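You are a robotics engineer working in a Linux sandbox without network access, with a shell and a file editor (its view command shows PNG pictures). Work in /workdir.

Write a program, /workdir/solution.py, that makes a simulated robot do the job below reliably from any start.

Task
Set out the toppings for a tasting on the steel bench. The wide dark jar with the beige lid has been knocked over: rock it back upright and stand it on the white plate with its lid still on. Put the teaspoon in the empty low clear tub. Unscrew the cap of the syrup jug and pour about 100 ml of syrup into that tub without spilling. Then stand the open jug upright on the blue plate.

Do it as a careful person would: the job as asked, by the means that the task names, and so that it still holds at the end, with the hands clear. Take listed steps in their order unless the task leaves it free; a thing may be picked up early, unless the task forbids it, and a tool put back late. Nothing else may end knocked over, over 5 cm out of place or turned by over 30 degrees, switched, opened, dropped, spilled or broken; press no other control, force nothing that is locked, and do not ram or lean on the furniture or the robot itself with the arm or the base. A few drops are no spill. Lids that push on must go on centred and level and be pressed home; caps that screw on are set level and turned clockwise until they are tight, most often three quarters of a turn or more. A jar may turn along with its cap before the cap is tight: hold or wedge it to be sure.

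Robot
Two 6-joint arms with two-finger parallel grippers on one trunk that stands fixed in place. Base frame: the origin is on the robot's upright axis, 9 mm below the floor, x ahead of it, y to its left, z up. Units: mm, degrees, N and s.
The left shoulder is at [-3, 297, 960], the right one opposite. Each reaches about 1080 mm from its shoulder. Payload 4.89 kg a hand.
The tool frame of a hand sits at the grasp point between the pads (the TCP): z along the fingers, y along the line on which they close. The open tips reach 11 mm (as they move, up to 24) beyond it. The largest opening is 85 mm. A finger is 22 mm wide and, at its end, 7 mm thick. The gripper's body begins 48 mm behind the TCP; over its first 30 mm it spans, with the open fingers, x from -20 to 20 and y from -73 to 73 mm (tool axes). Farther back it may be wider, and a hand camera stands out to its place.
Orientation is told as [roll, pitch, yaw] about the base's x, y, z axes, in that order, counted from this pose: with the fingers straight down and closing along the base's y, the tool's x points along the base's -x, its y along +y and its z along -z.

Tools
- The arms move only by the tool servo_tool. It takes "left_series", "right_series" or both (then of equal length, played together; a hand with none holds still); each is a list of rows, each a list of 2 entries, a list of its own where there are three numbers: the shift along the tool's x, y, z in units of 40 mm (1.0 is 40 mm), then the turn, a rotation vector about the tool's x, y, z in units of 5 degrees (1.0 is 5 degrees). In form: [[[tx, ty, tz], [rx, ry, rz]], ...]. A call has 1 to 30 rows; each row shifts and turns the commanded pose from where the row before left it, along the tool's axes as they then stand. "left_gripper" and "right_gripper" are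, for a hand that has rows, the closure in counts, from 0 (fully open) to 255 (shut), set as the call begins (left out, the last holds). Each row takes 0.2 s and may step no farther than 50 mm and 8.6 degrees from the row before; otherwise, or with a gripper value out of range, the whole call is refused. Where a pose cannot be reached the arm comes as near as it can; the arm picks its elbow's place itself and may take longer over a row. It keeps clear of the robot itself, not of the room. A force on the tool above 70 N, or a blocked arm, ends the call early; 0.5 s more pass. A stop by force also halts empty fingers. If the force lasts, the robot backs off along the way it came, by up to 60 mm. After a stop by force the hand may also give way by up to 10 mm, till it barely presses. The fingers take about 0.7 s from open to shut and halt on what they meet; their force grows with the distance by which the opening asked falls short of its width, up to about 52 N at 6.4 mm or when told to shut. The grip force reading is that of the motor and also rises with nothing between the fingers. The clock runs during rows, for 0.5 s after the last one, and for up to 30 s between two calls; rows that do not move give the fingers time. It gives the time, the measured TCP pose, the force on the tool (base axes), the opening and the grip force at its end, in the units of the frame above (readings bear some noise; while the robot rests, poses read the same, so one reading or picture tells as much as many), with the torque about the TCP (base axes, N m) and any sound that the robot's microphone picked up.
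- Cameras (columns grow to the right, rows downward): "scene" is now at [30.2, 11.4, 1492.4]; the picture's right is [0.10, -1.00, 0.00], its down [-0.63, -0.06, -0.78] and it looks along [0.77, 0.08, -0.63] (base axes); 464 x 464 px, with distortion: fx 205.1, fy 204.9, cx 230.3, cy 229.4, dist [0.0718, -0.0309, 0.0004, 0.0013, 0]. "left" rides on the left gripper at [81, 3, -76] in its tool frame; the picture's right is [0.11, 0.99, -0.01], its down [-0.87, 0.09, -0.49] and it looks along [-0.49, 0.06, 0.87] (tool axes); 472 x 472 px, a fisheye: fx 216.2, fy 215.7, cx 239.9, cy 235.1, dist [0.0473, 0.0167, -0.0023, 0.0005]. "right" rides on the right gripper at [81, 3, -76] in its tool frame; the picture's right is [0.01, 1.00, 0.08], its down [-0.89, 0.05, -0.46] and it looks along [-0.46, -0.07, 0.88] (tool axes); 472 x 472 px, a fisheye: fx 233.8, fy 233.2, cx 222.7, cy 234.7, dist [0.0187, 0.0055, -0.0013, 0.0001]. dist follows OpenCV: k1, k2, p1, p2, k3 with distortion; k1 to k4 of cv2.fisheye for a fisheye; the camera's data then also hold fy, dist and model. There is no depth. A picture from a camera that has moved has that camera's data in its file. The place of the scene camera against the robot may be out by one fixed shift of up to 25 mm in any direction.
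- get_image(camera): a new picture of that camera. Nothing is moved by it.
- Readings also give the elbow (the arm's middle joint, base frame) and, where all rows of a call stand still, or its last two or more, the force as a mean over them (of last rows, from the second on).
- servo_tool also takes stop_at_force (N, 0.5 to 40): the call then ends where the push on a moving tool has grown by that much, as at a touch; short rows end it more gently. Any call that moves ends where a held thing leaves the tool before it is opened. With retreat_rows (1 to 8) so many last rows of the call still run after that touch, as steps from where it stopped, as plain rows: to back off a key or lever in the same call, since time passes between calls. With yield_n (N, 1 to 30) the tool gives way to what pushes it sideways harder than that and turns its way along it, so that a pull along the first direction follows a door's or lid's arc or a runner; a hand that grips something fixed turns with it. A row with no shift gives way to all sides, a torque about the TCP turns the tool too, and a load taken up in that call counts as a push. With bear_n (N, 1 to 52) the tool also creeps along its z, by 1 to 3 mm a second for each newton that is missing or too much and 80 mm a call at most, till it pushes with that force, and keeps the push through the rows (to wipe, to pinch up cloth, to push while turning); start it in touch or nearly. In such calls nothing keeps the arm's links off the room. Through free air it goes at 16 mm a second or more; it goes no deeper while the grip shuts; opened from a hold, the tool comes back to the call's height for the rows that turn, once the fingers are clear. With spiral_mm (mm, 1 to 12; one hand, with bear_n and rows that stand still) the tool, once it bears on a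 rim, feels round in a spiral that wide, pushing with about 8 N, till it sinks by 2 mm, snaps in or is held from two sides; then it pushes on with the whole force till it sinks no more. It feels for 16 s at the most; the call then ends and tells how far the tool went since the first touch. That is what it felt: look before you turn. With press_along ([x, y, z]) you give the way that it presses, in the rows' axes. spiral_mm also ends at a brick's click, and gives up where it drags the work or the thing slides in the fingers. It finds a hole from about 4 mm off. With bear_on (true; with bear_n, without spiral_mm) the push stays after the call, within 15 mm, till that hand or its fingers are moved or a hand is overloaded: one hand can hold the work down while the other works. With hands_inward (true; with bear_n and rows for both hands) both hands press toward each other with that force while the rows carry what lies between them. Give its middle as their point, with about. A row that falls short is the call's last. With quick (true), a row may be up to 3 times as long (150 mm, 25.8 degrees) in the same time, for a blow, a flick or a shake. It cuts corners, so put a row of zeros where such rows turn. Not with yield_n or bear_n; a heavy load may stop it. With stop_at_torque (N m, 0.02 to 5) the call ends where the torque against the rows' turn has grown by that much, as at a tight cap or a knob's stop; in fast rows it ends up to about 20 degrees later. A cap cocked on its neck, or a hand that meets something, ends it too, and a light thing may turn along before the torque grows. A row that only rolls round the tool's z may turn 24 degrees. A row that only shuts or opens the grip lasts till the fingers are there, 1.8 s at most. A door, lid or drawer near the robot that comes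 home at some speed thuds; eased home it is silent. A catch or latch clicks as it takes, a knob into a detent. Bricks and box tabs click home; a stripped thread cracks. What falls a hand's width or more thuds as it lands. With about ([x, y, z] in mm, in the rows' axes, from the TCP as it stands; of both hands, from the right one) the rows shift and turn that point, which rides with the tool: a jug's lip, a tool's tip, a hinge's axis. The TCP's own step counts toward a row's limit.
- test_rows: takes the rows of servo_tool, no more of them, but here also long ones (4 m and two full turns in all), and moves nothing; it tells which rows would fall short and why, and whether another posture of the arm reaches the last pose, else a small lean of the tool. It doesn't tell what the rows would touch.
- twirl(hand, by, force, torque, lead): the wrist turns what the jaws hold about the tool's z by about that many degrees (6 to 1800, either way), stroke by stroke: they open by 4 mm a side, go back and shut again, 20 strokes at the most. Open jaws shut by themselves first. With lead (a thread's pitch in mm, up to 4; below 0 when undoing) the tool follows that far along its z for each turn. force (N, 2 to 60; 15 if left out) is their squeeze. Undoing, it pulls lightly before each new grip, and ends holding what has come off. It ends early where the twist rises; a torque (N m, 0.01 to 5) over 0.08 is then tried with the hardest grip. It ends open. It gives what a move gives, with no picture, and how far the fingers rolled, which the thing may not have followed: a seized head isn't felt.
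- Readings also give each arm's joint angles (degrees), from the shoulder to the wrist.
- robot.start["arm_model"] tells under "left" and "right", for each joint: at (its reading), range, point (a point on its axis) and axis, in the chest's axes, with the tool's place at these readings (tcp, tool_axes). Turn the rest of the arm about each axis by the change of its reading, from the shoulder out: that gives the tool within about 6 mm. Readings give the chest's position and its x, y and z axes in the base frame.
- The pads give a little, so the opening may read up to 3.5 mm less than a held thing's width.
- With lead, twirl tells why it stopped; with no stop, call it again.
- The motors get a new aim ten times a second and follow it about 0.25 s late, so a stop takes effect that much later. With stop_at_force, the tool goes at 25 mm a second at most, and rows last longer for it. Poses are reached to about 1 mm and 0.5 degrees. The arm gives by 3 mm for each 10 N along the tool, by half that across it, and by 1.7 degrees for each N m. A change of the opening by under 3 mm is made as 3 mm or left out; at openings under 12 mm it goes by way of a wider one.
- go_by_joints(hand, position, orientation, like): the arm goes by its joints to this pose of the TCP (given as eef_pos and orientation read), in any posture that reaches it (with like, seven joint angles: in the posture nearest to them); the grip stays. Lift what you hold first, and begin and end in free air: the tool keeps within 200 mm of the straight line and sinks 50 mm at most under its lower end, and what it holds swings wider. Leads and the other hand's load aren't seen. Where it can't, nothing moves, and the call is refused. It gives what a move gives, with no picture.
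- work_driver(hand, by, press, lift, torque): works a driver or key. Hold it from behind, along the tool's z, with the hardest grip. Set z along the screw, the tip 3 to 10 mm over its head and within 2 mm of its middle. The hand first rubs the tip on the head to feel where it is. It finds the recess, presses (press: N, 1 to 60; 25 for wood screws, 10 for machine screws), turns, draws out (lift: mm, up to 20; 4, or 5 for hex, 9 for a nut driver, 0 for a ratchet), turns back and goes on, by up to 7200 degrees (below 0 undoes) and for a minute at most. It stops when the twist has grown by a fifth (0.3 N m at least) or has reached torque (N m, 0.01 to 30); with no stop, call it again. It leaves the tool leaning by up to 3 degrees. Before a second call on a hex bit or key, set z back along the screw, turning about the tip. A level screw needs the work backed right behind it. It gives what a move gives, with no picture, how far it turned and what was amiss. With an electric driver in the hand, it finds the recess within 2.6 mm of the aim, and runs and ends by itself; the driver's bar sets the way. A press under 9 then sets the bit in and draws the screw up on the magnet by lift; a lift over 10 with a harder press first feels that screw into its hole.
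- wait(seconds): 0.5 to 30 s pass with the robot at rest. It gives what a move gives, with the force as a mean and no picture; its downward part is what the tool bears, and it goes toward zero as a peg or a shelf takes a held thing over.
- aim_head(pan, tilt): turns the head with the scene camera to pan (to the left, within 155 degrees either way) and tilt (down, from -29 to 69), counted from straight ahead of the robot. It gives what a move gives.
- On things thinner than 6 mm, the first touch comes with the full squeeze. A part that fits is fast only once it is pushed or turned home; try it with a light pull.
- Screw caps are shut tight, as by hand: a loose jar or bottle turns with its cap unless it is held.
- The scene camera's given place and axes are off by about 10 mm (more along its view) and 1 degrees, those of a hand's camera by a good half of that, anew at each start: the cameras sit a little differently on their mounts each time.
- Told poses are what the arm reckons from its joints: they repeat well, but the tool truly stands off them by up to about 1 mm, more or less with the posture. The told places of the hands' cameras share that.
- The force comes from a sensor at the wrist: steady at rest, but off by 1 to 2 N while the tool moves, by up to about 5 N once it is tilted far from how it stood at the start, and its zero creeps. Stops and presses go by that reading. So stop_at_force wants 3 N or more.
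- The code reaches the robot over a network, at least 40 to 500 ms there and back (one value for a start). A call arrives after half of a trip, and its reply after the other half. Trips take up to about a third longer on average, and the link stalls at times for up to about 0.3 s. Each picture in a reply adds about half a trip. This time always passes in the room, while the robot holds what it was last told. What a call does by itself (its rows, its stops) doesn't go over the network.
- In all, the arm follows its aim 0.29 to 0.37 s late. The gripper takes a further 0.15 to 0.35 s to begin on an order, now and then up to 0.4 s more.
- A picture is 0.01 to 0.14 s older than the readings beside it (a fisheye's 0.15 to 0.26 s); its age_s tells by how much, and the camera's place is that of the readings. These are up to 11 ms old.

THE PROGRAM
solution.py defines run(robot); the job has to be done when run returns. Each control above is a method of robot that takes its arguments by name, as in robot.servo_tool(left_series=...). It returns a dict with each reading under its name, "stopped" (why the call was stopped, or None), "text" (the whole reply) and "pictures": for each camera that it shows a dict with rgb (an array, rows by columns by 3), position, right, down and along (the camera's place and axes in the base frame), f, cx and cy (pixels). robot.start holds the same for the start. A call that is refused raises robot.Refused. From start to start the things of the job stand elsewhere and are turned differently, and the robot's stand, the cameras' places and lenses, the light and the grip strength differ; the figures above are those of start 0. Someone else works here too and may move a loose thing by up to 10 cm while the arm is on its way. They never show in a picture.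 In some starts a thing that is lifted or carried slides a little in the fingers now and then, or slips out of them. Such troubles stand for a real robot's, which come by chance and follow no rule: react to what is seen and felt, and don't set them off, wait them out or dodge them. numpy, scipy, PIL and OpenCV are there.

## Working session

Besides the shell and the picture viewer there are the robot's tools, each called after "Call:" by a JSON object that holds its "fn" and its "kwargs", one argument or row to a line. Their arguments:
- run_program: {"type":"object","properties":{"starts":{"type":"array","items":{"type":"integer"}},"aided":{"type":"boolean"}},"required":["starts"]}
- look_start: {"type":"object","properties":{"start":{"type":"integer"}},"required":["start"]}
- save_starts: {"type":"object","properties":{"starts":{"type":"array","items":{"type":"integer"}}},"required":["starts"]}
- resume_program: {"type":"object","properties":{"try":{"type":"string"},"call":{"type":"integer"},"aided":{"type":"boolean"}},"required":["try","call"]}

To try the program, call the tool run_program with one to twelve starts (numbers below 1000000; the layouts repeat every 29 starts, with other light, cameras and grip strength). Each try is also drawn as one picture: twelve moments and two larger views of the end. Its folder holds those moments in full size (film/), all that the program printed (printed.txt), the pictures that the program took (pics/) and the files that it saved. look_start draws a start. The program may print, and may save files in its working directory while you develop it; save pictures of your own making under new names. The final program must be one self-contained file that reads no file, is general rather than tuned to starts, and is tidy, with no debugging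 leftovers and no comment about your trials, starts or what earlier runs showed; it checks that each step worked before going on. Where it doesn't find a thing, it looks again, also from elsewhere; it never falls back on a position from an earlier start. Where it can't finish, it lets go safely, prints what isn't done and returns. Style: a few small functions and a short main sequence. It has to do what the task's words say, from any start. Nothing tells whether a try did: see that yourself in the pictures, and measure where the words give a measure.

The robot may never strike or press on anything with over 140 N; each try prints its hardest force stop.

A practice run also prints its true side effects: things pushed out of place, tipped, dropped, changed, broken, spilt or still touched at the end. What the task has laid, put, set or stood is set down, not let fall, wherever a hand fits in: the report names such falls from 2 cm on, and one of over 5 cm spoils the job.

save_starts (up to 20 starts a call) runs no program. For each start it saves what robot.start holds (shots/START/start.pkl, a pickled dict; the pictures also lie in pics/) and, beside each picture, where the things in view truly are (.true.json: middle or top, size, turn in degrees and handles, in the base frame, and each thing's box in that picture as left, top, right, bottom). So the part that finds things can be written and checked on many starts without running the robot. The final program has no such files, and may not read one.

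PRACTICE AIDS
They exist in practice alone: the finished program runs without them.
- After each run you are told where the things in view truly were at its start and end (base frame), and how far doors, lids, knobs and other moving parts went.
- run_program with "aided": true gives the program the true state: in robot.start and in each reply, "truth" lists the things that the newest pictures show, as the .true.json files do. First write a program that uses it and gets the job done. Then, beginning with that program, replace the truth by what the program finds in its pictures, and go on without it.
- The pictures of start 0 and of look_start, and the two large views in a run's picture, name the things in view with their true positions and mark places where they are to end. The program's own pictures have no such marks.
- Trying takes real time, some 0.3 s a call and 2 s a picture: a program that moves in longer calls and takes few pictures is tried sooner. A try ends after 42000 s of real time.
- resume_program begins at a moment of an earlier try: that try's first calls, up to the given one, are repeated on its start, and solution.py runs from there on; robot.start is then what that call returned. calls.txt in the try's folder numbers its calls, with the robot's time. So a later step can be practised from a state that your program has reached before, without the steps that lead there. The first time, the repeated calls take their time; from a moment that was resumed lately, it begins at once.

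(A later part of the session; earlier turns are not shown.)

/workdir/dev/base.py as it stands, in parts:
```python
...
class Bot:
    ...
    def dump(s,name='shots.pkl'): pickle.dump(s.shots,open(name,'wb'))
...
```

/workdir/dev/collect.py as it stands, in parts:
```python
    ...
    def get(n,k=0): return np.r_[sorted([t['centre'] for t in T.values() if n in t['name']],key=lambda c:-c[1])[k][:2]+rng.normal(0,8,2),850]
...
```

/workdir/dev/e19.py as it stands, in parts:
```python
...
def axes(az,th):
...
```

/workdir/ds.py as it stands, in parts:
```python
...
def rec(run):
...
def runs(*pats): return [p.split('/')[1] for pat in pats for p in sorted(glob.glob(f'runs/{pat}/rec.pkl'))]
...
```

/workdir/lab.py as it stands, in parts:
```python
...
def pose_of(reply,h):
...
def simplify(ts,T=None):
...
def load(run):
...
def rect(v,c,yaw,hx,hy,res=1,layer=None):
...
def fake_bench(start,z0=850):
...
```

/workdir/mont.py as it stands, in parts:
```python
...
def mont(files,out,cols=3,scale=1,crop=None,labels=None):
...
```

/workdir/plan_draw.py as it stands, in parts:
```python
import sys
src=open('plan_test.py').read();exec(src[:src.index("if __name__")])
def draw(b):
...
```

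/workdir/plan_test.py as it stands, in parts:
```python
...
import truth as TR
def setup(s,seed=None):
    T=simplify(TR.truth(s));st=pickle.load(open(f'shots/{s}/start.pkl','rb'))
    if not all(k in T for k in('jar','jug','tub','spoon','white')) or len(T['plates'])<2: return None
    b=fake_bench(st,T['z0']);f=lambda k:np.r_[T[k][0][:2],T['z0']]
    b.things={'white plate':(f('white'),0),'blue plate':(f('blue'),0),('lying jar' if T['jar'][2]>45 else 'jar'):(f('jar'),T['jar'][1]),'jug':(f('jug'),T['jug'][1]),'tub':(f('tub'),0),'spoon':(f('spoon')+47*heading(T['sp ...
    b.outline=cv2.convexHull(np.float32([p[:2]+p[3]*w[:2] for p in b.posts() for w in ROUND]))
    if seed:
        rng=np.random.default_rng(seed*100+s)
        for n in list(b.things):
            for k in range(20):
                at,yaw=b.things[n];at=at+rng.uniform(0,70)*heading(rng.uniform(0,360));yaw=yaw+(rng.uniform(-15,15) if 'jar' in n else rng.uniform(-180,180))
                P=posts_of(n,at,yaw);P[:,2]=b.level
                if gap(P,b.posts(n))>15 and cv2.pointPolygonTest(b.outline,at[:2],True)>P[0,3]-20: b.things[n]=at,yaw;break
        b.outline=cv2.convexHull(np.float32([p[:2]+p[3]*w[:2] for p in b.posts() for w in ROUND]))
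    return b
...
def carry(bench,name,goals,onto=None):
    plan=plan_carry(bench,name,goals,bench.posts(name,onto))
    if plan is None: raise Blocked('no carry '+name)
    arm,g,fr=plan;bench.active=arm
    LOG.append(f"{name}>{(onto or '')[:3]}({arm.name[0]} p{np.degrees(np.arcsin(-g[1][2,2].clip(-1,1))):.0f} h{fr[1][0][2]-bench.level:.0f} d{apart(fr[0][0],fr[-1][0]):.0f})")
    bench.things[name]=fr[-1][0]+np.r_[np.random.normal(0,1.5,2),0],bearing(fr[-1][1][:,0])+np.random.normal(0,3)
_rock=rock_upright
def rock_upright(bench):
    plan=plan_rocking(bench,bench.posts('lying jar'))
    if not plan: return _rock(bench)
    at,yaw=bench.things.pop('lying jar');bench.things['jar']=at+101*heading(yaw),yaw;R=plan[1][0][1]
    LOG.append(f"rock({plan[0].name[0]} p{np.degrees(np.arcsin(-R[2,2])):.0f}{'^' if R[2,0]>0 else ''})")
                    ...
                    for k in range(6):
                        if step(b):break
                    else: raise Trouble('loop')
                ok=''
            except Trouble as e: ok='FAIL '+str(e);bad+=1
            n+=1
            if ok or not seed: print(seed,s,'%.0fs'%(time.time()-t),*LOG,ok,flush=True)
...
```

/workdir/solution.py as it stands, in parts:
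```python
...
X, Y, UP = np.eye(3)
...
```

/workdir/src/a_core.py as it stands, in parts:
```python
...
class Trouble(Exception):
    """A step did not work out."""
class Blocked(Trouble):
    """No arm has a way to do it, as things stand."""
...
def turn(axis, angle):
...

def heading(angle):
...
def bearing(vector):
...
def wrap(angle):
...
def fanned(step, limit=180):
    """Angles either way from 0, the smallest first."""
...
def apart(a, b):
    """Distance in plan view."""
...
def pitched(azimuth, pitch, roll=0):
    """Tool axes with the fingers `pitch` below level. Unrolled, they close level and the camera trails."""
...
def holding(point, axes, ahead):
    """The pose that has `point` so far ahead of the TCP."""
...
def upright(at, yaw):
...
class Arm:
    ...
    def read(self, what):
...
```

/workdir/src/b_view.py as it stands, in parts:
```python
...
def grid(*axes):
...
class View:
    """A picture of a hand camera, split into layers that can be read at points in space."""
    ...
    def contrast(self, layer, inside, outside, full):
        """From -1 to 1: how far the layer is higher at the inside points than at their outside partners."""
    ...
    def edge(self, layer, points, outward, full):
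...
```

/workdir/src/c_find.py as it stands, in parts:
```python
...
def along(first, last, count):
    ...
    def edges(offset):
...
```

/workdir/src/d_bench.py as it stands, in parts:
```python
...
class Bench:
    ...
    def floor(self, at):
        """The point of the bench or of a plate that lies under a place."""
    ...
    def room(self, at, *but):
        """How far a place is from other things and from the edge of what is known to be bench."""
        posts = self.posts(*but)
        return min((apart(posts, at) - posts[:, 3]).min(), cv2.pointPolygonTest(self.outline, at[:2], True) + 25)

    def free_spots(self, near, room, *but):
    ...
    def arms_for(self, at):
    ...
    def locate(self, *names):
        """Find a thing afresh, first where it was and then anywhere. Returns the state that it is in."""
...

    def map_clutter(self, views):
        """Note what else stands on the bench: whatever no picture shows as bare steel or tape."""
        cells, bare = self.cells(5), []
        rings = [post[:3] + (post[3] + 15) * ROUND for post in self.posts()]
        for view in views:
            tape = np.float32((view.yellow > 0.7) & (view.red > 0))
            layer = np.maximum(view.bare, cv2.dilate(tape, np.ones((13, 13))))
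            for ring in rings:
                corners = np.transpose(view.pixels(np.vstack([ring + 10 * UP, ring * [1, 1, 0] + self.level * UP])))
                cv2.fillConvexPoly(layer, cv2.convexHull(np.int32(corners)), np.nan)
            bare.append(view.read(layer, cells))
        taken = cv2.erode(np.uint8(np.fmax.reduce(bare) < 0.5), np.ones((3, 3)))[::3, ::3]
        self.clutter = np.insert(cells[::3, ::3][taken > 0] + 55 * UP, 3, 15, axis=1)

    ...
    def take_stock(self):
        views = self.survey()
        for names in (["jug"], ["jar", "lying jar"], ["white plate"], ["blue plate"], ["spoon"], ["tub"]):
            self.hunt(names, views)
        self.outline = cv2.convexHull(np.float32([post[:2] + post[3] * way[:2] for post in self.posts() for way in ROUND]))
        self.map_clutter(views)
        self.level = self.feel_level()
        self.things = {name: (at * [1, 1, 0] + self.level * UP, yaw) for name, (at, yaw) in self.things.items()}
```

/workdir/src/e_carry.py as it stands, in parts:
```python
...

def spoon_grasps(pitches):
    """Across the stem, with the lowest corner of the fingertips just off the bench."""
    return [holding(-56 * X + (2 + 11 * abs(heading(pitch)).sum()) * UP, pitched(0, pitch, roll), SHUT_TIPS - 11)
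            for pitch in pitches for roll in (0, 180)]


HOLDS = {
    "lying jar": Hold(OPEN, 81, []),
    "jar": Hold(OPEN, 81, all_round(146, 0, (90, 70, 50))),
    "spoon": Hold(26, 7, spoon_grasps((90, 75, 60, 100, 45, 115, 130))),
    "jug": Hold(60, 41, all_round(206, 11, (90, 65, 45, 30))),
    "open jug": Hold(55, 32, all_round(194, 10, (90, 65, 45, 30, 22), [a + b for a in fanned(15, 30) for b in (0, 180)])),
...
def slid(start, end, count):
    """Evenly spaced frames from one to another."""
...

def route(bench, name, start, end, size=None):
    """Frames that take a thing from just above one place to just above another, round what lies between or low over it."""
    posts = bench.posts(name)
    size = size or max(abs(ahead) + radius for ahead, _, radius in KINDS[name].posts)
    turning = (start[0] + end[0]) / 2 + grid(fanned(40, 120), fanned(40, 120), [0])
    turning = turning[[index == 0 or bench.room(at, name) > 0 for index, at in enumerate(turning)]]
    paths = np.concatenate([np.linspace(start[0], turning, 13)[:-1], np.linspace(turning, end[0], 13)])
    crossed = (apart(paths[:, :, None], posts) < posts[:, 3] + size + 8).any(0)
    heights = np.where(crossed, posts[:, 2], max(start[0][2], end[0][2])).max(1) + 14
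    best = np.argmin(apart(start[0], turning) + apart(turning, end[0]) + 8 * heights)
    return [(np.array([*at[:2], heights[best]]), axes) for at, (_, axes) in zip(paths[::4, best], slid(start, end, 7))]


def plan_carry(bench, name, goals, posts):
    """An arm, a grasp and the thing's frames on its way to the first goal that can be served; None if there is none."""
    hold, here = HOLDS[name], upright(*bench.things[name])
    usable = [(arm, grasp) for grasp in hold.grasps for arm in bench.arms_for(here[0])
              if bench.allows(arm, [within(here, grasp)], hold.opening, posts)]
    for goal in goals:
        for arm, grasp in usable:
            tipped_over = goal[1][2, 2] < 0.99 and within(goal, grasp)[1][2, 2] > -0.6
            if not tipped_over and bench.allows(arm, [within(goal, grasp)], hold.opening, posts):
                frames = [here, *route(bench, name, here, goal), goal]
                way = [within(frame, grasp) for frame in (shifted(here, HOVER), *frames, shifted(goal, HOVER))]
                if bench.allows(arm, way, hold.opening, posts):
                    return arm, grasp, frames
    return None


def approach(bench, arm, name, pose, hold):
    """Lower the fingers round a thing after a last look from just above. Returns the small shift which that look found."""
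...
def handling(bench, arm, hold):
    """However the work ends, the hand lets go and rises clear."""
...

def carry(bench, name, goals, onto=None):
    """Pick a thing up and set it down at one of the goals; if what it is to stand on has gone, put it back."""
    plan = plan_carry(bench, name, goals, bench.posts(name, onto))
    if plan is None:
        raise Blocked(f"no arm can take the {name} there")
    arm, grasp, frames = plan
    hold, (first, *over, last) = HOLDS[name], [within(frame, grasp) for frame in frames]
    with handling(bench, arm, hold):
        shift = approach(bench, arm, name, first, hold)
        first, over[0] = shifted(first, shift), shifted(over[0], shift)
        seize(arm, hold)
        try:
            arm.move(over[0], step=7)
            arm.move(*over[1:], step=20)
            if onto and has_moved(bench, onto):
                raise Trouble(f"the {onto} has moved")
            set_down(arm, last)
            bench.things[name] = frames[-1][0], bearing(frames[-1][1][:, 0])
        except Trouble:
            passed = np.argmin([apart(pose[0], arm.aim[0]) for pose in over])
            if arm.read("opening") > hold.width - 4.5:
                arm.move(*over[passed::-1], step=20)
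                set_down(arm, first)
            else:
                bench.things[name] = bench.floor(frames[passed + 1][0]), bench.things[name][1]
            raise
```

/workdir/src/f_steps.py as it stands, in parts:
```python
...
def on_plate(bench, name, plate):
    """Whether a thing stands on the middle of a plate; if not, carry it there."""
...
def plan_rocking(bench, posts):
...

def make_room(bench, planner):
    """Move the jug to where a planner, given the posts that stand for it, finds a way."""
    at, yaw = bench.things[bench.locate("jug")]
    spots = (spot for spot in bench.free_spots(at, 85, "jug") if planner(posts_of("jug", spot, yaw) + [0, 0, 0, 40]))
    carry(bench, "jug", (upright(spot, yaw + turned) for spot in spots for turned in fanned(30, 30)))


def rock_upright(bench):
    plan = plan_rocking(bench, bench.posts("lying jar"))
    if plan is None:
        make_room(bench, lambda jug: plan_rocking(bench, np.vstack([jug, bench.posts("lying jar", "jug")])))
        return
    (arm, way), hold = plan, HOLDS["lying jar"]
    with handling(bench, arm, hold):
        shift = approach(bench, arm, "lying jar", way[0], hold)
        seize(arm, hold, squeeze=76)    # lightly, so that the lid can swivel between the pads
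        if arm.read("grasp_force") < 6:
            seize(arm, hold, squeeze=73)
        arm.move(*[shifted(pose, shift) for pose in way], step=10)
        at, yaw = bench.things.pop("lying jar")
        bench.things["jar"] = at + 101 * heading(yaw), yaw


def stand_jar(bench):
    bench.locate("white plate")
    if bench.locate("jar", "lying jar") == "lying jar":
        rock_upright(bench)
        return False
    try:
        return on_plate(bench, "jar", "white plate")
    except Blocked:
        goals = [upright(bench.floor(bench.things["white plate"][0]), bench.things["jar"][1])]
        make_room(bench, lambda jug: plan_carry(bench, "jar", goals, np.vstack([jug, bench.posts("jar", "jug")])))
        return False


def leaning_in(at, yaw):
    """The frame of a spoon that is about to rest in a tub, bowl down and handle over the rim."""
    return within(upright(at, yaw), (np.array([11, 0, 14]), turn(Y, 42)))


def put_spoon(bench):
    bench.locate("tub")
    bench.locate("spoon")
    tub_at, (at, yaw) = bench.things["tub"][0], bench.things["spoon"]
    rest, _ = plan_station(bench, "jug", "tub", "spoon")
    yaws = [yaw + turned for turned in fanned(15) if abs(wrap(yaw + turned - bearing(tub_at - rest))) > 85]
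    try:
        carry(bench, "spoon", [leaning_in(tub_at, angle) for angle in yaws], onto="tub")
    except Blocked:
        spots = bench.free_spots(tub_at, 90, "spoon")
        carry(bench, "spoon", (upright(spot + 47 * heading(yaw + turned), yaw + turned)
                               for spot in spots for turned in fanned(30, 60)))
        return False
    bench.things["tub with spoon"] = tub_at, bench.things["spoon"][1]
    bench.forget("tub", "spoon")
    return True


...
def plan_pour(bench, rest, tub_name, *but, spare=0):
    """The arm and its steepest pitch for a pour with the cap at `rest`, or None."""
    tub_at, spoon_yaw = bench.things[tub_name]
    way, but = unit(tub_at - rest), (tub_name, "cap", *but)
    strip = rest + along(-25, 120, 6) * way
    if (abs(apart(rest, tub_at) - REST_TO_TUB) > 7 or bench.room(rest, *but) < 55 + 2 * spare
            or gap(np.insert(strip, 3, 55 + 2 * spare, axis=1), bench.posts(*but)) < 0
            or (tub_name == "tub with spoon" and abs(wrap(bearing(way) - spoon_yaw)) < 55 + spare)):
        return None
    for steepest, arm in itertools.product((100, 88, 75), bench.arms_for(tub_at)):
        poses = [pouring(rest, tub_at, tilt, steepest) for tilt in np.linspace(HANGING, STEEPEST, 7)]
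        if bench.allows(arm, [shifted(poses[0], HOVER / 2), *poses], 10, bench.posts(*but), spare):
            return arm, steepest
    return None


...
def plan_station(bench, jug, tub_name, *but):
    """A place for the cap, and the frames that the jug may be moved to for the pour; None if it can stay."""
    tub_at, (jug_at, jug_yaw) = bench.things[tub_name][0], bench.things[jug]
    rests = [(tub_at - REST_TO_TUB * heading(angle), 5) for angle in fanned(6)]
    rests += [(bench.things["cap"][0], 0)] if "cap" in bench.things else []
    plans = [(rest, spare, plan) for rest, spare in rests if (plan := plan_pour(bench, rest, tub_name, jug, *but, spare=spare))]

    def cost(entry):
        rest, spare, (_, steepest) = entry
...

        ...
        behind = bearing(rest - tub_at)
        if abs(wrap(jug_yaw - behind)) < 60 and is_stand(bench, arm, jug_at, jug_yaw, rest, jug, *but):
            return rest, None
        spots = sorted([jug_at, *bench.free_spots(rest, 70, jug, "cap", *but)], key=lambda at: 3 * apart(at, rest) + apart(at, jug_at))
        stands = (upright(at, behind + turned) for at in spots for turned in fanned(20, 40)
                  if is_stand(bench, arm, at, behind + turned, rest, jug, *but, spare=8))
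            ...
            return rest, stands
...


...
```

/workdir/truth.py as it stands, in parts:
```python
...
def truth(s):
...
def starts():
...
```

View /workdir/tmp/m.png

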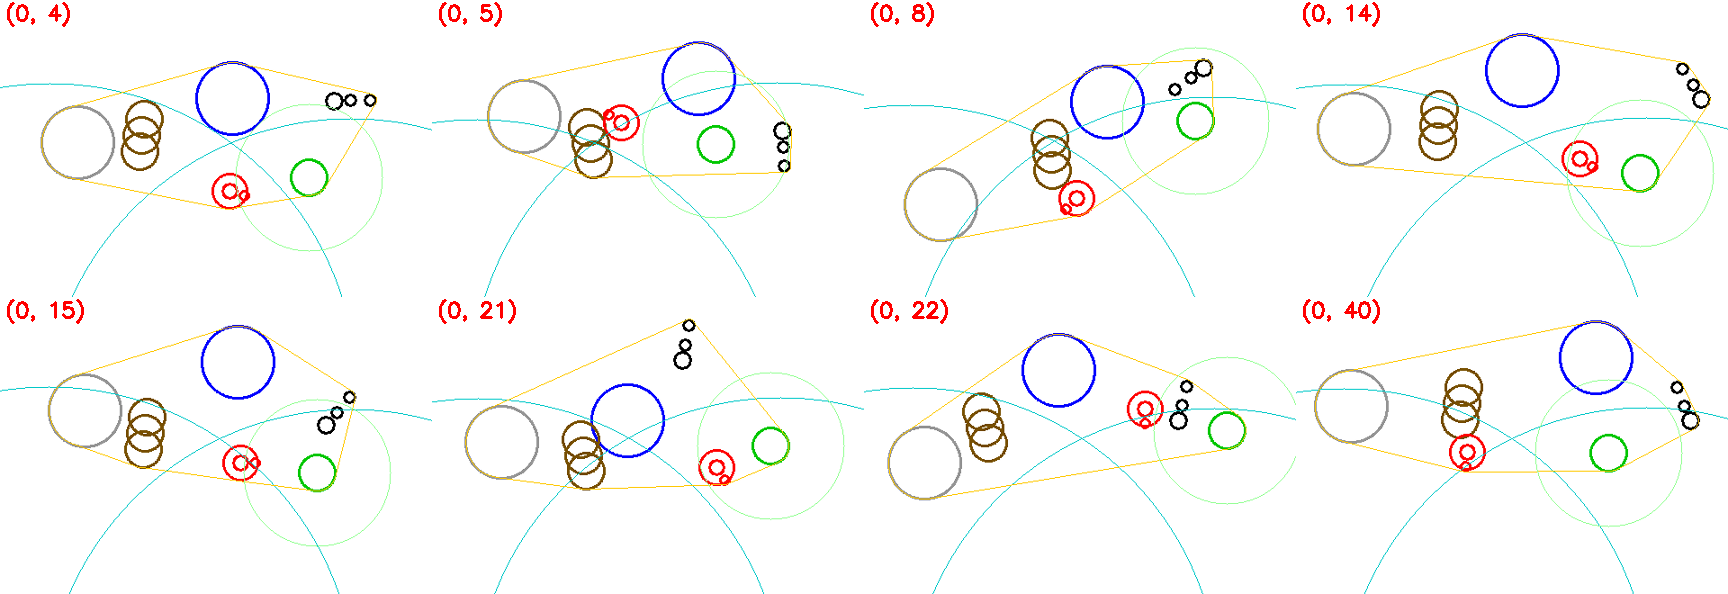

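```bash
cd /workdir && python3 - <<'EOF'
s=open('src/d_bench.py').read()
a=s.index("        self.outline = cv2");b=s.index("        self.map_clutter(views)")
s=s[:a]+"        self.draw_outline(*self.front_edge(views))\n"+s[b:]
s=s.replace('''    def map_clutter(''','''    def front_edge(self, views):
        """The distance and the bearing of the bench's front edge: a line with bare steel behind it."""
        def score(lines):
            inward = heading(lines[:, 1:])
            points = lines[:, :1, None] * inward + along(-400, 400, 40) * np.cross(UP, inward)
            return sum(view.contrast(view.grain, points, points + behind * inward, 2) for view in views for behind in (12, 24))

        lines = grid(range(400, 800, 6), self.facing + np.arange(-30, 30, 1))
        lines = lines[(heading(lines[:, 1]) @ self.posts()[:, :3].T).min(1) > lines[:, 0]]
        return lines[score(lines).argmax()]

    def draw_outline(self, edge, inward):
        """Known to be bench top is what lies between the things, and between them and the front edge."""
        points = np.vstack([post[:3] + (post[3] + 15) * ROUND for post in self.posts()])
        depth = points @ heading(inward) - edge
        corners = np.vstack([points - np.outer(back, heading(inward)) for back in (depth, depth.clip(max=0))])
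        self.outline = cv2.convexHull(np.float32(corners[:, :2]))

    def map_clutter(''').replace("at[:2], True) + 25)","at[:2], True))")
open('src/d_bench.py','w').write(s)

s=open('src/e_carry.py').read()
a=s.index("def spoon_grasps");b=s.index("HOLDS =")
s=s[:a]+'''def spoon_grasps():
    """Across the stem, with the lowest corner of the fingertips just off the bench."""
    slants = sorted(grid((90, 75, 60, 100, 45, 115, 130, 140), fanned(11, 22), (0, 180)), key=lambda s: abs(s[0] - 85) + 3 * abs(s[1]))
    turned = [turn(X, lean) @ pitched(0, pitch, roll) for pitch, lean, roll in slants]
    return [holding(-56 * X + (1.5 + abs(axes[2]) @ [11, 18, 11]) * UP, axes, SHUT_TIPS - 11) for axes in turned]


'''+s[b:]
s=s.replace("spoon_grasps((90, 75, 60, 100, 45, 115, 130))","spoon_grasps()")
a=s.index("def route");b=s.index("def plan_carry")
s=s[:a]+'''def route(bench, name, start, end):
    """Frames that take a thing from just above one place to just above another, round what lies between or low over it."""
    posts, size = bench.posts(name), max(abs(ahead) + radius for ahead, _, radius in KINDS[name].posts)
    turning = (start[0] + end[0]) / 2 + grid(fanned(40, 160), fanned(40, 160), [0])
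    turning = turning[[index == 0 or bench.room(at, name) > 40 for index, at in enumerate(turning)]]
    paths = np.concatenate([np.linspace(start[0], turning, 13)[:-1], np.linspace(turning, end[0], 13)])
    beside = apart(paths[:, :, None], posts) - posts[:, 3]
    crossed = (beside < beside[[0, -1]].min(0).clip(size - 12, size + 12) - 2).any(0)
    heights = np.where(crossed, posts[:, 2], 0).max(1, initial=max(start[0][2], end[0][2])) + 14
    best = np.argmin(apart(start[0], turning) + apart(turning, end[0]) + 8 * heights)
    return [(np.array([*at[:2], heights[best]]), axes) for at, (_, axes) in zip(paths[::4, best], slid(start, end, 7))]


'''+s[b:]
s=s.replace('''    plan = plan_carry(bench, name, goals, bench.posts(name, onto))
    if plan is None:
        raise Blocked(f"no arm can take the {name} there")
    arm, grasp, frames = plan
''','''    arm, grasp, frames = planned(bench, lambda posts: plan_carry(bench, name, goals, posts), name, onto)
''')
s=s.replace('''def carry(''','''def planned(bench, planner, name, *but):
    """The plan that a planner finds among the other things. If only the jug is in its way, that is stood aside first."""
    if plan := planner(bench.posts(name, *but)):
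        return plan
    others = bench.posts(name, "jug", *but)
    if not planner(others):
        raise Blocked(f"no arm has a way to move the {name}")
    at, yaw = bench.things[bench.locate("jug")]
    spots = (spot for spot in bench.free_spots(at, 80, "jug") if planner(np.vstack([others, [*spot + 210 * UP, 90]])))
    carry(bench, "jug", [upright(spot, yaw + turned) for spot in itertools.islice(spots, 5) for turned in fanned(30, 60)])
    raise Trouble("the jug was in the way")


def carry(''')
open('src/e_carry.py','w').write(s)

s=open('src/f_steps.py').read()
a=s.index("def make_room");b=s.index("    with handling(bench, arm, hold):\n        shift = approach(bench, arm, \"lying jar\"")
s=s[:a]+'''def rock_upright(bench):
    arm, way = planned(bench, lambda posts: plan_rocking(bench, posts), "lying jar")
    hold = HOLDS["lying jar"]
'''+s[b:]
a=s.index('    try:\n        return on_plate');b=s.index("def leaning_in")
s=s[:a]+'    return on_plate(bench, "jar", "white plate")\n\n\n'+s[b:]
s=s.replace('''        carry(bench, "spoon", (upright(spot + 47 * heading(yaw + turned), yaw + turned)
                               for spot in spots for turned in fanned(30, 60)))''','''        carry(bench, "spoon", [upright(spot + 47 * heading(yaw + turned), yaw + turned)
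                               for spot in spots[:20] for turned in fanned(30, 90)])''')
s=s.replace("bench.free_spots(tub_at, 90, \"spoon\")","bench.free_spots(bench.arms_for(tub_at)[0].base, 85, \"spoon\")")
s=s.replace("< 60 and is_stand","< 115 and is_stand").replace("fanned(20, 40)","fanned(25, 100)").replace("< 55 + 2 * spare\n","< 45 + 2 * spare\n")
open('src/f_steps.py','w').write(s)

s=open('plan_test.py').read()
s=s.replace("    b.outline=cv2.convexHull(np.float32([p[:2]+p[3]*w[:2] for p in b.posts() for w in ROUND]))\n    if seed","    b.draw_outline(*EDGE[s])\n    if seed")
s=s.replace("b.outline=cv2.convexHull(np.float32([p[:2]+p[3]*w[:2] for p in b.posts() for w in ROUND]))","b.draw_outline(*EDGE[s])").replace(">P[0,3]-20",">P[0,3]")
s=s.replace("def setup(","EDGE=pickle.load(open('tmp/edges.pkl','rb'))\ndef setup(")
s=s.replace("""    plan=plan_carry(bench,name,goals,bench.posts(name,onto))
    if plan is None: raise Blocked('no carry '+name)
""","""    plan=planned(bench,lambda posts:plan_carry(bench,name,goals,posts),name,onto)
""").replace("""    plan=plan_rocking(bench,bench.posts('lying jar'))
    if not plan: return _rock(bench)
""","""    plan=planned(bench,lambda posts:plan_rocking(bench,posts),'lying jar')
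""").replace("""                        if step(b):break
""","""                        try:
                            if step(b):break
                        except Trouble as e:
                            if 'in the way' not in str(e): raise
""")
open('plan_test.py','w').write(s)
EOF
cat dev/cam.py; cat > tmp/t8.py <<'EOF'
exec(open('lab.py').read())
import truth as TR
class SceneView(View):
    def pixels(s,P):
        c=s.picture;q=(P-s.eye)@s.axes.T
        o=cv2.projectPoints(q.reshape(-1,3),np.zeros(3),np.zeros(3),np.array([[c['f'],0,c['cx']],[0,c['fy'],c['cy']],[0,0,1.]]),np.array(c['dist'],float))[0].reshape(*P.shape[:-1],2).astype(np.float32)
        return np.ascontiguousarray(o[...,0]),np.ascontiguousarray(o[...,1])
def things(b,T): b.things={n:(np.r_[T[k][0][:2],T['z0']],0) for n,k in(('white plate','white'),('jug','jug'),('tub','tub'))}
E={}
for s in TR.starts():
    T=simplify(TR.truth(s));st=pickle.load(open(f'shots/{s}/start.pkl','rb'));b=fake_bench(st,T['z0']);things(b,T)
    V=[View(st['pictures'][h],pose_of(st,h),np.zeros(3)) for h in('left','right')]
    E[s]=b.front_edge(V);P=b.posts();print(s,E[s].round(),'rel',round(E[s][1]-b.facing),'gap',round((P[:,:3]@heading(E[s][1])-P[:,3]).min()-E[s][0]),end=' | ')
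pickle.dump(E,open('tmp/edges.pkl','wb'));print()
for r in runs('031_*'):
    V,T=load(r);b=fake_bench(rec(r)['start']);things(b,T);print(r,int(r[9:])%29,b.front_edge(V[:3]).round(),[bearing(t['axis']).round()-180*np.sign(bearing(t['axis'])) for v in V[:2] for t in v.e['truth'] if 'sample drawer'==t['name']][:1])
EOF
python3 tmp/t8.py
```

```text
def project(c,P):
    d=np.asarray(P,float)-c['position']
    x,y,z=d@c['right'],d@c['down'],d@c['along']
    k=c['dist']
    if c['model']=='fisheye':
        r=np.hypot(x,y)+1e-9;t=np.arctan2(r,z);t2=t*t
        s=t*(1+t2*(k[0]+t2*(k[1]+t2*(k[2]+t2*k[3]))))/r
        u,v=x*s,y*s
    else:
        z=np.maximum(z,1e-3);x,y=x/z,y/z;r2=x*x+y*y
        s=1+r2*(k[0]+r2*(k[1]+r2*k[4]))
        u,v=x*s+2*k[2]*x*y+k[3]*(r2+2*x*x),y*s+k[2]*(r2+2*y*y)+2*k[3]*x*y
    return np.stack([u*c['f']+c['cx'],v*c['fy']+c['cy']],-1)
def rays(c,uv):
    uv=np.asarray(uv,float);K=np.array([[c['f'],0,c['cx']],[0,c['fy'],c['cy']],[0,0,1]])
    if c['model']=='fisheye':
        x,y=(uv[...,0]-c['cx'])/c['f'],(uv[...,1]-c['cy'])/c['fy'];r=np.hypot(x,y)+1e-12;t=r.copy();k=c['dist']
        for i in range(8):
            t2=t*t;t=r/(1+t2*(k[0]+t2*(k[1]+t2*(k[2]+t2*k[3]))))
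        d=np.stack([x/r*np.sin(t),y/r*np.sin(t),np.cos(t)],-1)
    else:
        n=cv2.undistortPoints(uv.reshape(-1,1,2),K,np.array(c['dist'])).reshape(uv.shape)
        d=np.concatenate([n,np.ones(n.shape[:-1]+(1,))],-1);d/=np.linalg.norm(d,axis=-1,keepdims=True)
    return d@np.array([c['right'],c['down'],c['along']])
def rectify(c,o,ex,ey,w,h,mm=0.25,grid=10):
    a,b=np.meshgrid(np.arange(-w,w,mm),np.arange(-h,h,mm))
    uv=project(c,np.asarray(o,float)+a[...,None]*np.asarray(ex,float)+b[...,None]*np.asarray(ey,float)).astype(np.float32)
    im=cv2.remap(np.ascontiguousarray(c['rgb'][...,::-1]),uv[...,0],uv[...,1],cv2.INTER_CUBIC)
    if grid:
        for x in np.arange(-(w//grid)*grid,w,grid):
            for y in np.arange(-(h//grid)*grid,h,grid):
                cv2.circle(im,(int((x+w)/mm),int((y+h)/mm)),2 if x%50==0 and y%50==0 else 1,(0,0,255) if x==0 or y==0 else (0,255,255),-1)
    return im
0 [472.  11.] rel 5 gap 131 | 1 [556.   8.] rel 7 gap 63 | 2 [544. -20.] rel -17 gap 9 | 3 [496.   4.] rel 4 gap 103 | 4 [484.  31.] rel 24 gap -22 | 5 [796.  -8.] rel -1 gap -51 | 6 [412.  -2.] rel 0 gap 240 | 8 [430.  20.] rel 22 gap 101 | 9 [448. -18.] rel -19 gap 81 | 12 [514.  -7.] rel -6 gap 147 | 13 [436. -42.] rel -24 gap 97 | 14 [496.  -5.] rel -11 gap 148 | 15 [574.   6.] rel 2 gap 68 | 16 [448. -49.] rel -5 gap 222 | 17 [496.   5.] rel 0 gap 136 | 18 [520. -19.] rel -18 gap -34 | 19 [532. -62.] rel -26 gap -39 | 20 [574.  18.] rel 19 gap 26 | 21 [616.  17.] rel 17 gap -47 | 22 [496. -21.] rel -25 gap -95 | 23 [424. -11.] rel -16 gap 105 | 24 [400. -76.] rel -30 gap 118 | 25 [406. -25.] rel -28 gap 131 | 29 [676.  -4.] rel -9 gap -39 | 31 [514.  -1.] rel 1 gap 116 | 32 [412.  12.] rel 12 gap 149 | 33 [520. -20.] rel -27 gap -60 | 34 [442.  10.] rel 20 gap 194 |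 35 [538.   3.] rel 4 gap 108 | 37 [412. -11.] rel -11 gap 45 | 39 [400.  41.] rel 29 gap 50 | 40 [406.   6.] rel 2 gap 291 | 
031_start16 16 [724. -51.] []
031_start21 21 [682.   7.] []
031_start25 25 [712.  -1.] []
031_start39 10 [646.   6.] []
031_start58 0 [418.  -4.] []
031_start59 1 [400.  -6.] []
031_start60 2 [526.   9.] []
031_start61 3 [640.   1.] []
031_start62 4 [646.   6.] []
031_start63 5 [784.  -7.] []
031_start64 6 [700.  -4.] []
031_start71 13 [580. -41.] []
```

```bash
cd /workdir && python3 - <<'EOF'
s=open('src/d_bench.py').read()
a=s.index("    def front_edge");b=s.index("    def draw_outline")
s=s[:a]+'''    def front_edge(self, views):
        """The distance and the bearing of the bench's front edge: the first long line in front of the things."""
        def score(lines):
            inward = heading(lines[:, 1:])
            points = lines[:, :1, None] * inward + (middle @ np.cross(UP, inward)[:, 0].T)[:, None, None] * np.cross(UP, inward) + along(-400, 400, 40) * np.cross(UP, inward)
            return np.mean([view.contrast(view.grain, points, points + 15 * inward, 2) for view in views], 0)

        posts, middle = self.posts(), self.posts()[:, :3].mean(0)
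        lines = grid(range(400, 850, 4), self.facing + np.arange(-30, 30, 0.5))
        margin = (heading(lines[:, 1]) @ posts[:, :3].T - posts[:, 3]).min(1) - lines[:, 0]
        lines, margin = lines[abs(margin - 70) < 80], margin[abs(margin - 70) < 80]
        DEV.update(lines=lines,margin=margin,score=score(lines))
        return lines[(score(lines) - margin / 500).argmax()]

'''+s[b:]
open('src/d_bench.py','w').write(s)
EOF
cat > tmp/t8.py <<'EOF'
exec(open('lab.py').read())
DEV={}
def things(b,T): b.things={n:(np.r_[T[k][0][:2],T['z0']],T[k][1]) for n,k in(('white plate','white'),('jug','jug'),('tub','tub'),('lying jar','jar'),('spoon','spoon'))}
for r in runs('031_*'):
    V,T=load(r);b=fake_bench(rec(r)['start']);things(b,T);e=b.front_edge(V[:3])
    print(r[9:],e.round(),{round(wrap(bearing(t['axis'])+180)) for v in V for t in v.e['truth'] if 'sample drawer'==t['name']},' '.join('%2d'%(100*DEV['score'][abs(DEV['margin']-m)<=5].max()) for m in range(-5,150,10)))
EOF
python3 tmp/t8.py
```

```text
16 [484. -26.] {-49}  5 10 12 12 10  7  1  3  4  4  4  5  6  7  8  8
21 [584.   8.] {7}  1  3  6 12 21 23 21 12  6  6  9 10  8  6  4  2
25 [696.  -4.] {-1}  1  2  4  5  5  3  2  1  2  2  1  2  2  2  3  3
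39 [408. -13.] {7}  3  4  4  5  4  4  5  5  6  7  8  9  9 10  9  7
58 [416.  32.] {5}  0  1  1  2  1  1  3  3  2  2  2  1  1  2  3  3
59 [464.  23.] {-2}  3  3  2  4  4  3  2  3  3  2  3  3  3  3  3  3
60 [404.  27.] {-3}  0  0  1  1  0  1  1  1  1  1  1  1  1  1  1  1
61 [592.   8.] {1}  4  4  5  5  5  4  3  2  2  1  1  1  0  0  0  0
62 [620.   8.] {6}  8  3  4  4  5  5  4  8 10 10  9  4  0  3  6  7
63 [676.  -7.] {-6}  5  6  5  4  3  3  3  3  3  4  6  8  9  8  7  4
64 [672.   1.] {-6}  6  3  3  2  2  1  1  0  0  1  1  1  1  0  1  1
71 [636. -34.] {-41}  5  5  4  4  1  1  1  1  1  2  2  3  2  3  3  2
```

```bash
cd /workdir && cat > tmp/t8.py <<'EOF'
exec(open('lab.py').read())
ims=[];lab=[]
for r in runs('031_*'):
    V,T=load(r);a=[bearing(t['axis'])+180 for v in V for t in v.e['truth'] if 'sample drawer'==t['name']][0]
    h=[np.array(t['handles'][0]) for v in V for t in v.e['truth'] if 'sample drawer'==t['name']][0]
    d=h@heading(a);near=min(T[k][0]@heading(a)-q for k,q in(('white',100),('jug',49),('tub',50)))
    print(r[9:],round(d),round(near-d),end=' | ')
    for v in V[1:3]:
        c=d*heading(a)+(v.eye@heading(a+90))*heading(a+90)+T['z0']*UP
        ims.append(rect(v,c,a-90,400,60,1));lab.append(r[9:])
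mont(ims[:16],'tmp/m.png',2,.8,None,lab)
EOF
python3 tmp/t8.py
```

```text
16 626 49 | 21 570 65 | 25 613 67 | 39 592 21 | 58 615 24 | 59 630 71 | 60 601 20 | 61 570 11 | 62 580 34 | 63 600 140 | 64 606 21 | 71 540 -2 | 
```

View /workdir/tmp/m.png

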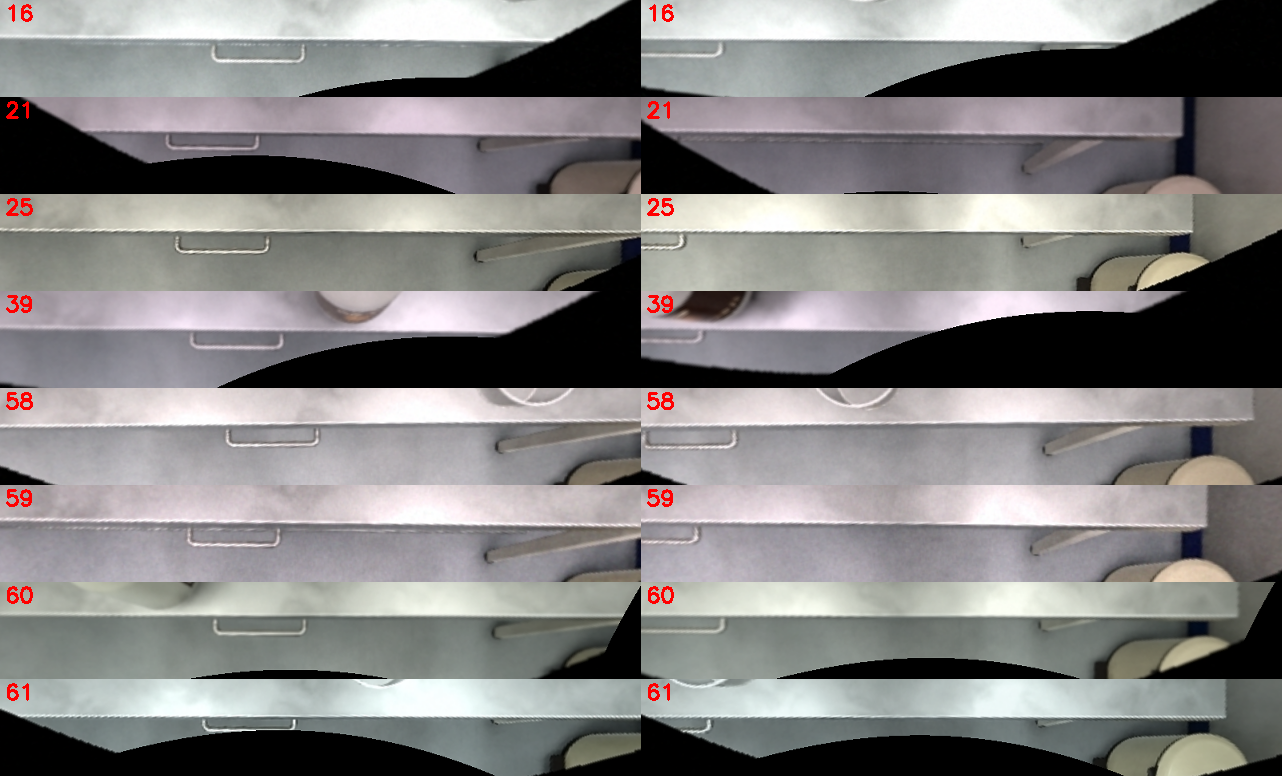

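```bash
cd /workdir && python3 - <<'EOF'
s=open('src/d_bench.py').read()
a=s.index("    def front_edge");b=s.index("    def draw_outline")
s=s[:a]+'''    def front_edge(self, views):
        """The distance and the bearing of the bench's front edge, where bright steel gives way to darker floor."""
        lines = grid(range(400, 800, 5), self.facing + np.arange(-30, 30))
        inward = heading(lines[:, 1:])
        points = lines[:, :1, None] * inward + along(-500, 500, 50) * np.cross(UP, inward)
        lit = [np.where(cv2.erode(view.grey, np.ones((9, 9))) > 3.5, view.grey, np.nan) for view in views]
        return lines[sum(view.edge(layer, points, 7 * inward, 0.2) for view, layer in zip(views, lit)).argmax()]

'''+s[b:]
open('src/d_bench.py','w').write(s)
EOF
cat > tmp/t8.py <<'EOF'
exec(open('lab.py').read())
import json
for r in runs('031_*'):
    V,T=load(r);a=[bearing(t['axis'])+180 for v in V for t in v.e['truth'] if 'sample drawer'==t['name']][0]
    h=[np.array(t['handles'][0]) for v in V for t in v.e['truth'] if 'sample drawer'==t['name']][0]
    b=fake_bench(rec(r)['start']);print(r[9:],b.front_edge(V[:3]).round(),round(h@heading(a)),round(wrap(a)),end=' | ')
import truth as TR
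E={}
for s in TR.starts():
    J=json.load(open(f'shots/{s}/pics/000_scene.true.json'))
    if s==0: print(J.keys())
    D=[t for k in J if type(J[k])==list for t in J[k] if type(t)==dict and t.get('name')=='sample drawer']
    if D: a=wrap(bearing(D[0]['axis'])+180);E[s]=(np.array(D[0]['handles'][0])@heading(a)+10,a)
print(len(E))
if len(E)<32:
  class SceneView(View):
    def pixels(s,P):
        c=s.picture;q=(P-s.eye)@s.axes.T
        o=cv2.projectPoints(q.reshape(-1,3),np.zeros(3),np.zeros(3),np.array([[c['f'],0,c['cx']],[0,c['fy'],c['cy']],[0,0,1.]]),np.array(c['dist'],float))[0].reshape(*P.shape[:-1],2).astype(np.float32)
        return np.ascontiguousarray(o[...,0]),np.ascontiguousarray(o[...,1])
  for s in TR.starts():
    T=simplify(TR.truth(s));st=pickle.load(open(f'shots/{s}/start.pkl','rb'));b=fake_bench(st,T['z0'])
    E[s]=b.front_edge([SceneView(st['pictures']['scene'],(0,np.eye(3)),np.zeros(3))]);print(s,E[s].round(),end=' ')
pickle.dump(E,open('tmp/edges.pkl','wb'))
EOF
python3 tmp/t8.py; python3 plan_test.py "[0]"
```

```text
16 [760. -49.] 626 -49 | 21 [740.   7.] 570 7 | 25 [695.  -2.] 613 -1 | 39 [735.   6.] 592 7 | 58 [750.   6.] 615 5 | 59 [760.  -2.] 630 -2 | 60 [685.  -4.] 601 -3 | 61 [590.  -0.] 570 1 | 62 [640.   6.] 580 6 | 63 [790.  -7.] 600 -6 | 64 [760.  -6.] 606 -6 | 71 [785. -41.] 540 -41 | dict_keys(['time_s', 'things'])
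0
0 [795.   6.] 1 [795.  -2.] 2 [740.  -4.] 3 [785.   1.] 4 [755.   7.] 5 [755.  -5.] 6 [750.  -5.] 8 [790.   6.] 9 [730.  -7.] 12 [760.  -6.] 13 [795. -41.] 14 [795.   7.] 15 [775.   3.] 16 [475. -49.] 17 [760.   6.] 18 [745.  -1.] 19 [755. -40.] 20 [780.  -4.] 21 [765.   8.] 22 [755.   1.] 23 [750.  -4.] 24 [795. -52.] 25 [795.  -2.] 29 [750.   7.] 31 [790.  -3.] 32 [725.   0.] 33 [720.   6.] 34 [795.  -5.] 35 [740.  -6.] 37 [765.   6.] 39 [770.   7.] 40 [795.   0.] 0 0 0s rock(l p65) jar>whi(l p90 h34 d166) FAIL there is no room to pour beside the tub
0 1 0s rock(l p65) jar>whi(l p70 h34 d305) FAIL there is no room to pour beside the tub
0 2 1s jug>(r p65 h106 d357) rock(l p65) jar>whi(l p70 h34 d215) FAIL there is no room to pour beside the tub
0 3 0s FAIL no arm has a way to move the jug
0 4 0s rock(l p65) jar>whi(l p90 h34 d191) FAIL there is no room to pour beside the tub
0 5 1s jug>(r p65 h14 d89) rock(r p65) jar>whi(l p70 h34 d182) FAIL there is no room to pour beside the tub
0 6 1s jug>(r p65 h106 d192) rock(l p55) jar>whi(l p70 h34 d279) FAIL there is no room to pour beside the tub
0 8 0s FAIL no arm has a way to move the jug
0 9 1s rock(l p65) jar>whi(l p90 h34 d311) spoon>tub(r p90 h75 d197) jug>(r p90 h34 d301) unscrew pour(r az125 p100 d124) open jug>blu(r p45 h34 d184) 
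0 12 0s rock(l p45) jar>whi(l p70 h34 d164) FAIL there is no room to pour beside the tub
0 13 0s rock(r p65) jar>whi(l p50 h34 d311) FAIL there is no room to pour beside the tub
0 14 0s rock(l p65) jar>whi(l p90 h34 d243) FAIL there is no room to pour beside the tub
0 15 0s rock(l p65) jar>whi(l p90 h34 d174) FAIL there is no room to pour beside the tub
0 16 1s rock(r p65) jar>whi(r p90 h34 d168) spoon>tub(r p90 h75 d332) jug>(r p90 h14 d224) unscrew pour(r az128 p100 d121) open jug>blu(r p90 h34 d265) 
0 17 0s jug>(r p65 h14 d165) rock(l p65) jar>whi(l p90 h34 d423) FAIL there is no room to pour beside the tub
0 18 1s jug>(l p65 h14 d121) rock(l p65) jar>whi(l p90 h34 d331) spoon>tub(r p90 h75 d136) jug>(r p65 h14 d211) unscrew pour(r az-107 p100 d121) open jug>blu(r p30 h34 d188) 
0 19 1s rock(r p85) jar>whi(r p70 h34 d278) spoon>tub(r p90 h75 d171) jug>(r p90 h14 d264) unscrew pour(r az-126 p100 d144) open jug>blu(r p90 h34 d200) 
0 20 0s rock(l p45) jar>whi(l p90 h34 d179) FAIL there is no room to pour beside the tub
0 21 0s rock(l p65) jar>whi(l p90 h34 d221) FAIL there is no room to pour beside the tub
0 22 0s rock(l p65) jar>whi(l p90 h34 d208) FAIL there is no room to pour beside the tub
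0 23 1s rock(l p65) jar>whi(l p70 h34 d376) spoon>tub(r p90 h75 d395) jug>(r p90 h14 d256) unscrew pour(r az115 p100 d134) open jug>blu(r p30 h34 d266) 
0 24 0s FAIL no arm has a way to move the jug
0 25 1s jug>(r p45 h34 d434) jar>whi(l p70 h34 d222) FAIL there is no room to pour beside the tub
0 29 0s rock(l p65) jar>whi(l p90 h34 d168) FAIL there is no room to pour beside the tub
0 31 0s FAIL no arm has a way to move the jug
0 32 0s jug>(r p90 h34 d403) rock(l p65) jar>whi(l p90 h34 d326) FAIL there is no room to pour beside the tub
0 33 0s rock(l p65) jar>whi(l p90 h34 d210) FAIL there is no room to pour beside the tub
0 34 0s rock(l p55) jar>whi(l p70 h34 d138) FAIL there is no room to pour beside the tub
0 35 1s jug>(l p65 h14 d182) rock(l p45) jar>whi(l p50 h34 d289) FAIL there is no room to pour beside the tub
0 37 0s FAIL no arm has a way to move the jug
0 39 0s rock(l p65) jar>whi(l p90 h34 d417) FAIL there is no room to pour beside the tub
0 40 1s jug>(r p45 h106 d213) rock(l p55) jar>whi(l p70 h34 d315) FAIL there is no room to pour beside the tub
27 of 32
```

```bash
cd /workdir && sed -i 's/points, 7 \* inward, 0.2/points, -7 * inward, 0.2/' src/d_bench.py && python3 tmp/t8.py; echo; python3 plan_test.py "[0]" | grep -E "FAIL| of |h1[0-9][0-9]"
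```

```text
16 [785. -50.] 626 -49 | 21 [575.   7.] 570 7 | 25 [710.  -1.] 613 -1 | 39 [635.   7.] 592 7 | 58 [775.   6.] 615 5 | 59 [785.  -4.] 630 -2 | 60 [740.  -4.] 601 -3 | 61 [630.   1.] 570 1 | 62 [625.   6.] 580 6 | 63 [735.  -6.] 600 -6 | 64 [775.  -6.] 606 -6 | 71 [760. -41.] 540 -41 | dict_keys(['time_s', 'things'])
0
0 [400.   8.] 1 [400.   6.] 2 [795.  -3.] 3 [770.   1.] 4 [795.   6.] 5 [795.  -5.] 6 [795.  -6.] 8 [770.   6.] 9 [785.  -6.] 12 [795.  -6.] 13 [775. -41.] 14 [405.   8.] 15 [400.  14.] 16 [495. -46.] 17 [795.   8.] 18 [790.  -1.] 19 [795. -43.] 20 [795.  -1.] 21 [400.   5.] 22 [795.   1.] 23 [795.  -4.] 24 [470. -46.] 25 [515. -11.] 29 [795.   9.] 31 [400.   6.] 32 [790.   2.] 33 [785.   6.] 34 [470.  -1.] 35 [795.  -7.] 37 [745.   6.] 39 [400.   6.] 40 [400.   4.] 
0 2 0s FAIL no arm has a way to move the jug
0 3 0s FAIL no arm has a way to move the jug
0 4 0s rock(l p65) jar>whi(l p90 h34 d191) FAIL there is no room to pour beside the tub
0 5 1s jug>(r p65 h14 d89) rock(r p65) jar>whi(l p70 h34 d182) FAIL there is no room to pour beside the tub
0 6 0s jug>(r p65 h106 d335) rock(l p55) jar>whi(l p70 h34 d279) FAIL there is no room to pour beside the tub
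0 8 0s FAIL no arm has a way to move the jug
0 9 0s rock(l p65) jar>whi(l p90 h34 d311) FAIL there is no room to pour beside the tub
0 12 0s rock(l p45) jar>whi(l p70 h34 d164) FAIL there is no room to pour beside the tub
0 13 0s rock(r p65) jar>whi(l p50 h34 d311) FAIL there is no room to pour beside the tub
0 17 0s jug>(r p45 h14 d176) rock(l p65) jar>whi(l p90 h34 d423) FAIL there is no room to pour beside the tub
0 18 0s jug>(l p65 h14 d149) rock(l p65) jar>whi(l p90 h34 d331) FAIL there is no room to pour beside the tub
0 20 0s rock(l p45) jar>whi(l p90 h34 d179) FAIL there is no room to pour beside the tub
0 22 0s rock(l p65) jar>whi(l p90 h34 d208) FAIL there is no room to pour beside the tub
0 23 0s rock(l p65) jar>whi(l p70 h34 d376) FAIL there is no room to pour beside the tub
0 24 1s jug>(r p90 h106 d67) rock(r p85) jar>whi(r p90 h34 d162) spoon>tub(r p90 h75 d255) jug>(r p90 h14 d254) unscrew pour(r az58 p100 d144) open jug>blu(r p90 h34 d390) 
0 29 0s rock(l p65) jar>whi(l p90 h34 d168) FAIL there is no room to pour beside the tub
0 32 0s FAIL no arm has a way to move the jug
0 33 0s rock(l p65) jar>whi(l p90 h34 d210) FAIL there is no room to pour beside the tub
0 35 0s jug>(r p65 h14 d359) rock(l p45) jar>whi(l p50 h34 d289) FAIL there is no room to pour beside the tub
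0 37 0s FAIL no arm has a way to move the jug
19 of 32
```

```bash
cd /workdir && sed -i 's/along(-500, 500, 50) \* np.cross(UP, inward)/& + self.level * UP/' src/d_bench.py && python3 tmp/t8.py
```

```text
16 [640. -50.] 626 -49 | 21 [585.   7.] 570 7 | 25 [630.  -2.] 613 -1 | 39 [605.   7.] 592 7 | 58 [630.   6.] 615 5 | 59 [640.  -2.] 630 -2 | 60 [620.  -4.] 601 -3 | 61 [585.  -0.] 570 1 | 62 [595.   6.] 580 6 | 63 [615.  -6.] 600 -6 | 64 [620.  -6.] 606 -6 | 71 [560. -41.] 540 -41 | dict_keys(['time_s', 'things'])
0
0 [620.   6.] 1 [645.  -2.] 2 [605.  -2.] 3 [560.   1.] 4 [585.   6.] 5 [590.  -5.] 6 [590.  -5.] 8 [560.   8.] 9 [585.  -6.] 12 [595.  -7.] 13 [570. -40.] 14 [670.   4.] 15 [600.   1.] 16 [415. -51.] 17 [595.   6.] 18 [575.  -1.] 19 [610. -40.] 20 [615.  -5.] 21 [600.   7.] 22 [580.   1.] 23 [585.  -3.] 24 [625. -53.] 25 [620.  -2.] 29 [590.   6.] 31 [635.  -3.] 32 [585.   2.] 33 [580.   6.] 34 [640.  -5.] 35 [590.  -7.] 37 [545.   6.] 39 [615.   7.] 40 [640.   0.] 
```

```bash
cd /workdir && python3 - <<'EOF'
import pickle
E=pickle.load(open('tmp/edges.pkl','rb'))
K={16:(640,-50),21:(585,7),25:(630,-2),10:(605,7),0:(630,6),1:(640,-2),2:(620,-4),3:(585,0),4:(595,6),5:(615,-6),6:(620,-6),13:(560,-41),14:(630,4)}
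for s in E: E[s]=K.get(s%29,E[s])
pickle.dump(E,open('tmp/edges.pkl','wb'))
EOF
python3 plan_test.py "[0]" | grep -E "FAIL| of |jug>\(. p.. h1[0-9][0-9]|p75 d|p88"
```

```text
0 6 1s jug>(l p65 h106 d177) rock(l p55) jar>whi(l p70 h34 d279) spoon>tub(r p90 h75 d219) jug>(r p90 h14 d35) unscrew pour(r az-88 p100 d131) open jug>blu(r p30 h34 d294) 
0 24 1s jug>(r p90 h106 d67) rock(r p85) jar>whi(r p90 h34 d162) spoon>tub(r p90 h75 d260) jug>(r p90 h34 d331) unscrew pour(r az82 p100 d138) open jug>blu(r p90 h34 d197) 
0 25 8s jug>(l p65 h14 d111) jar>whi(l p70 h34 d222) spoon>tub(r p90 h75 d228) jug>(l p90 h14 d68) unscrew pour(l az-99 p75 d119) open jug>blu(r p45 h34 d254) 
0 37 1s jug>(r p90 h106 d136) rock(r p65) jar>whi(l p90 h34 d347) spoon>tub(r p75 h75 d153) jug>(r p90 h14 d77) unscrew pour(r az-42 p100 d131) open jug>blu(r p65 h34 d212) 
0 39 1s rock(l p65) jar>whi(l p90 h34 d417) spoon>tub(r p90 h75 d179) jug>(r p90 h14 d90) unscrew pour(r az-31 p88 d139) open jug>blu(l p65 h34 d257) 
0 of 32
```

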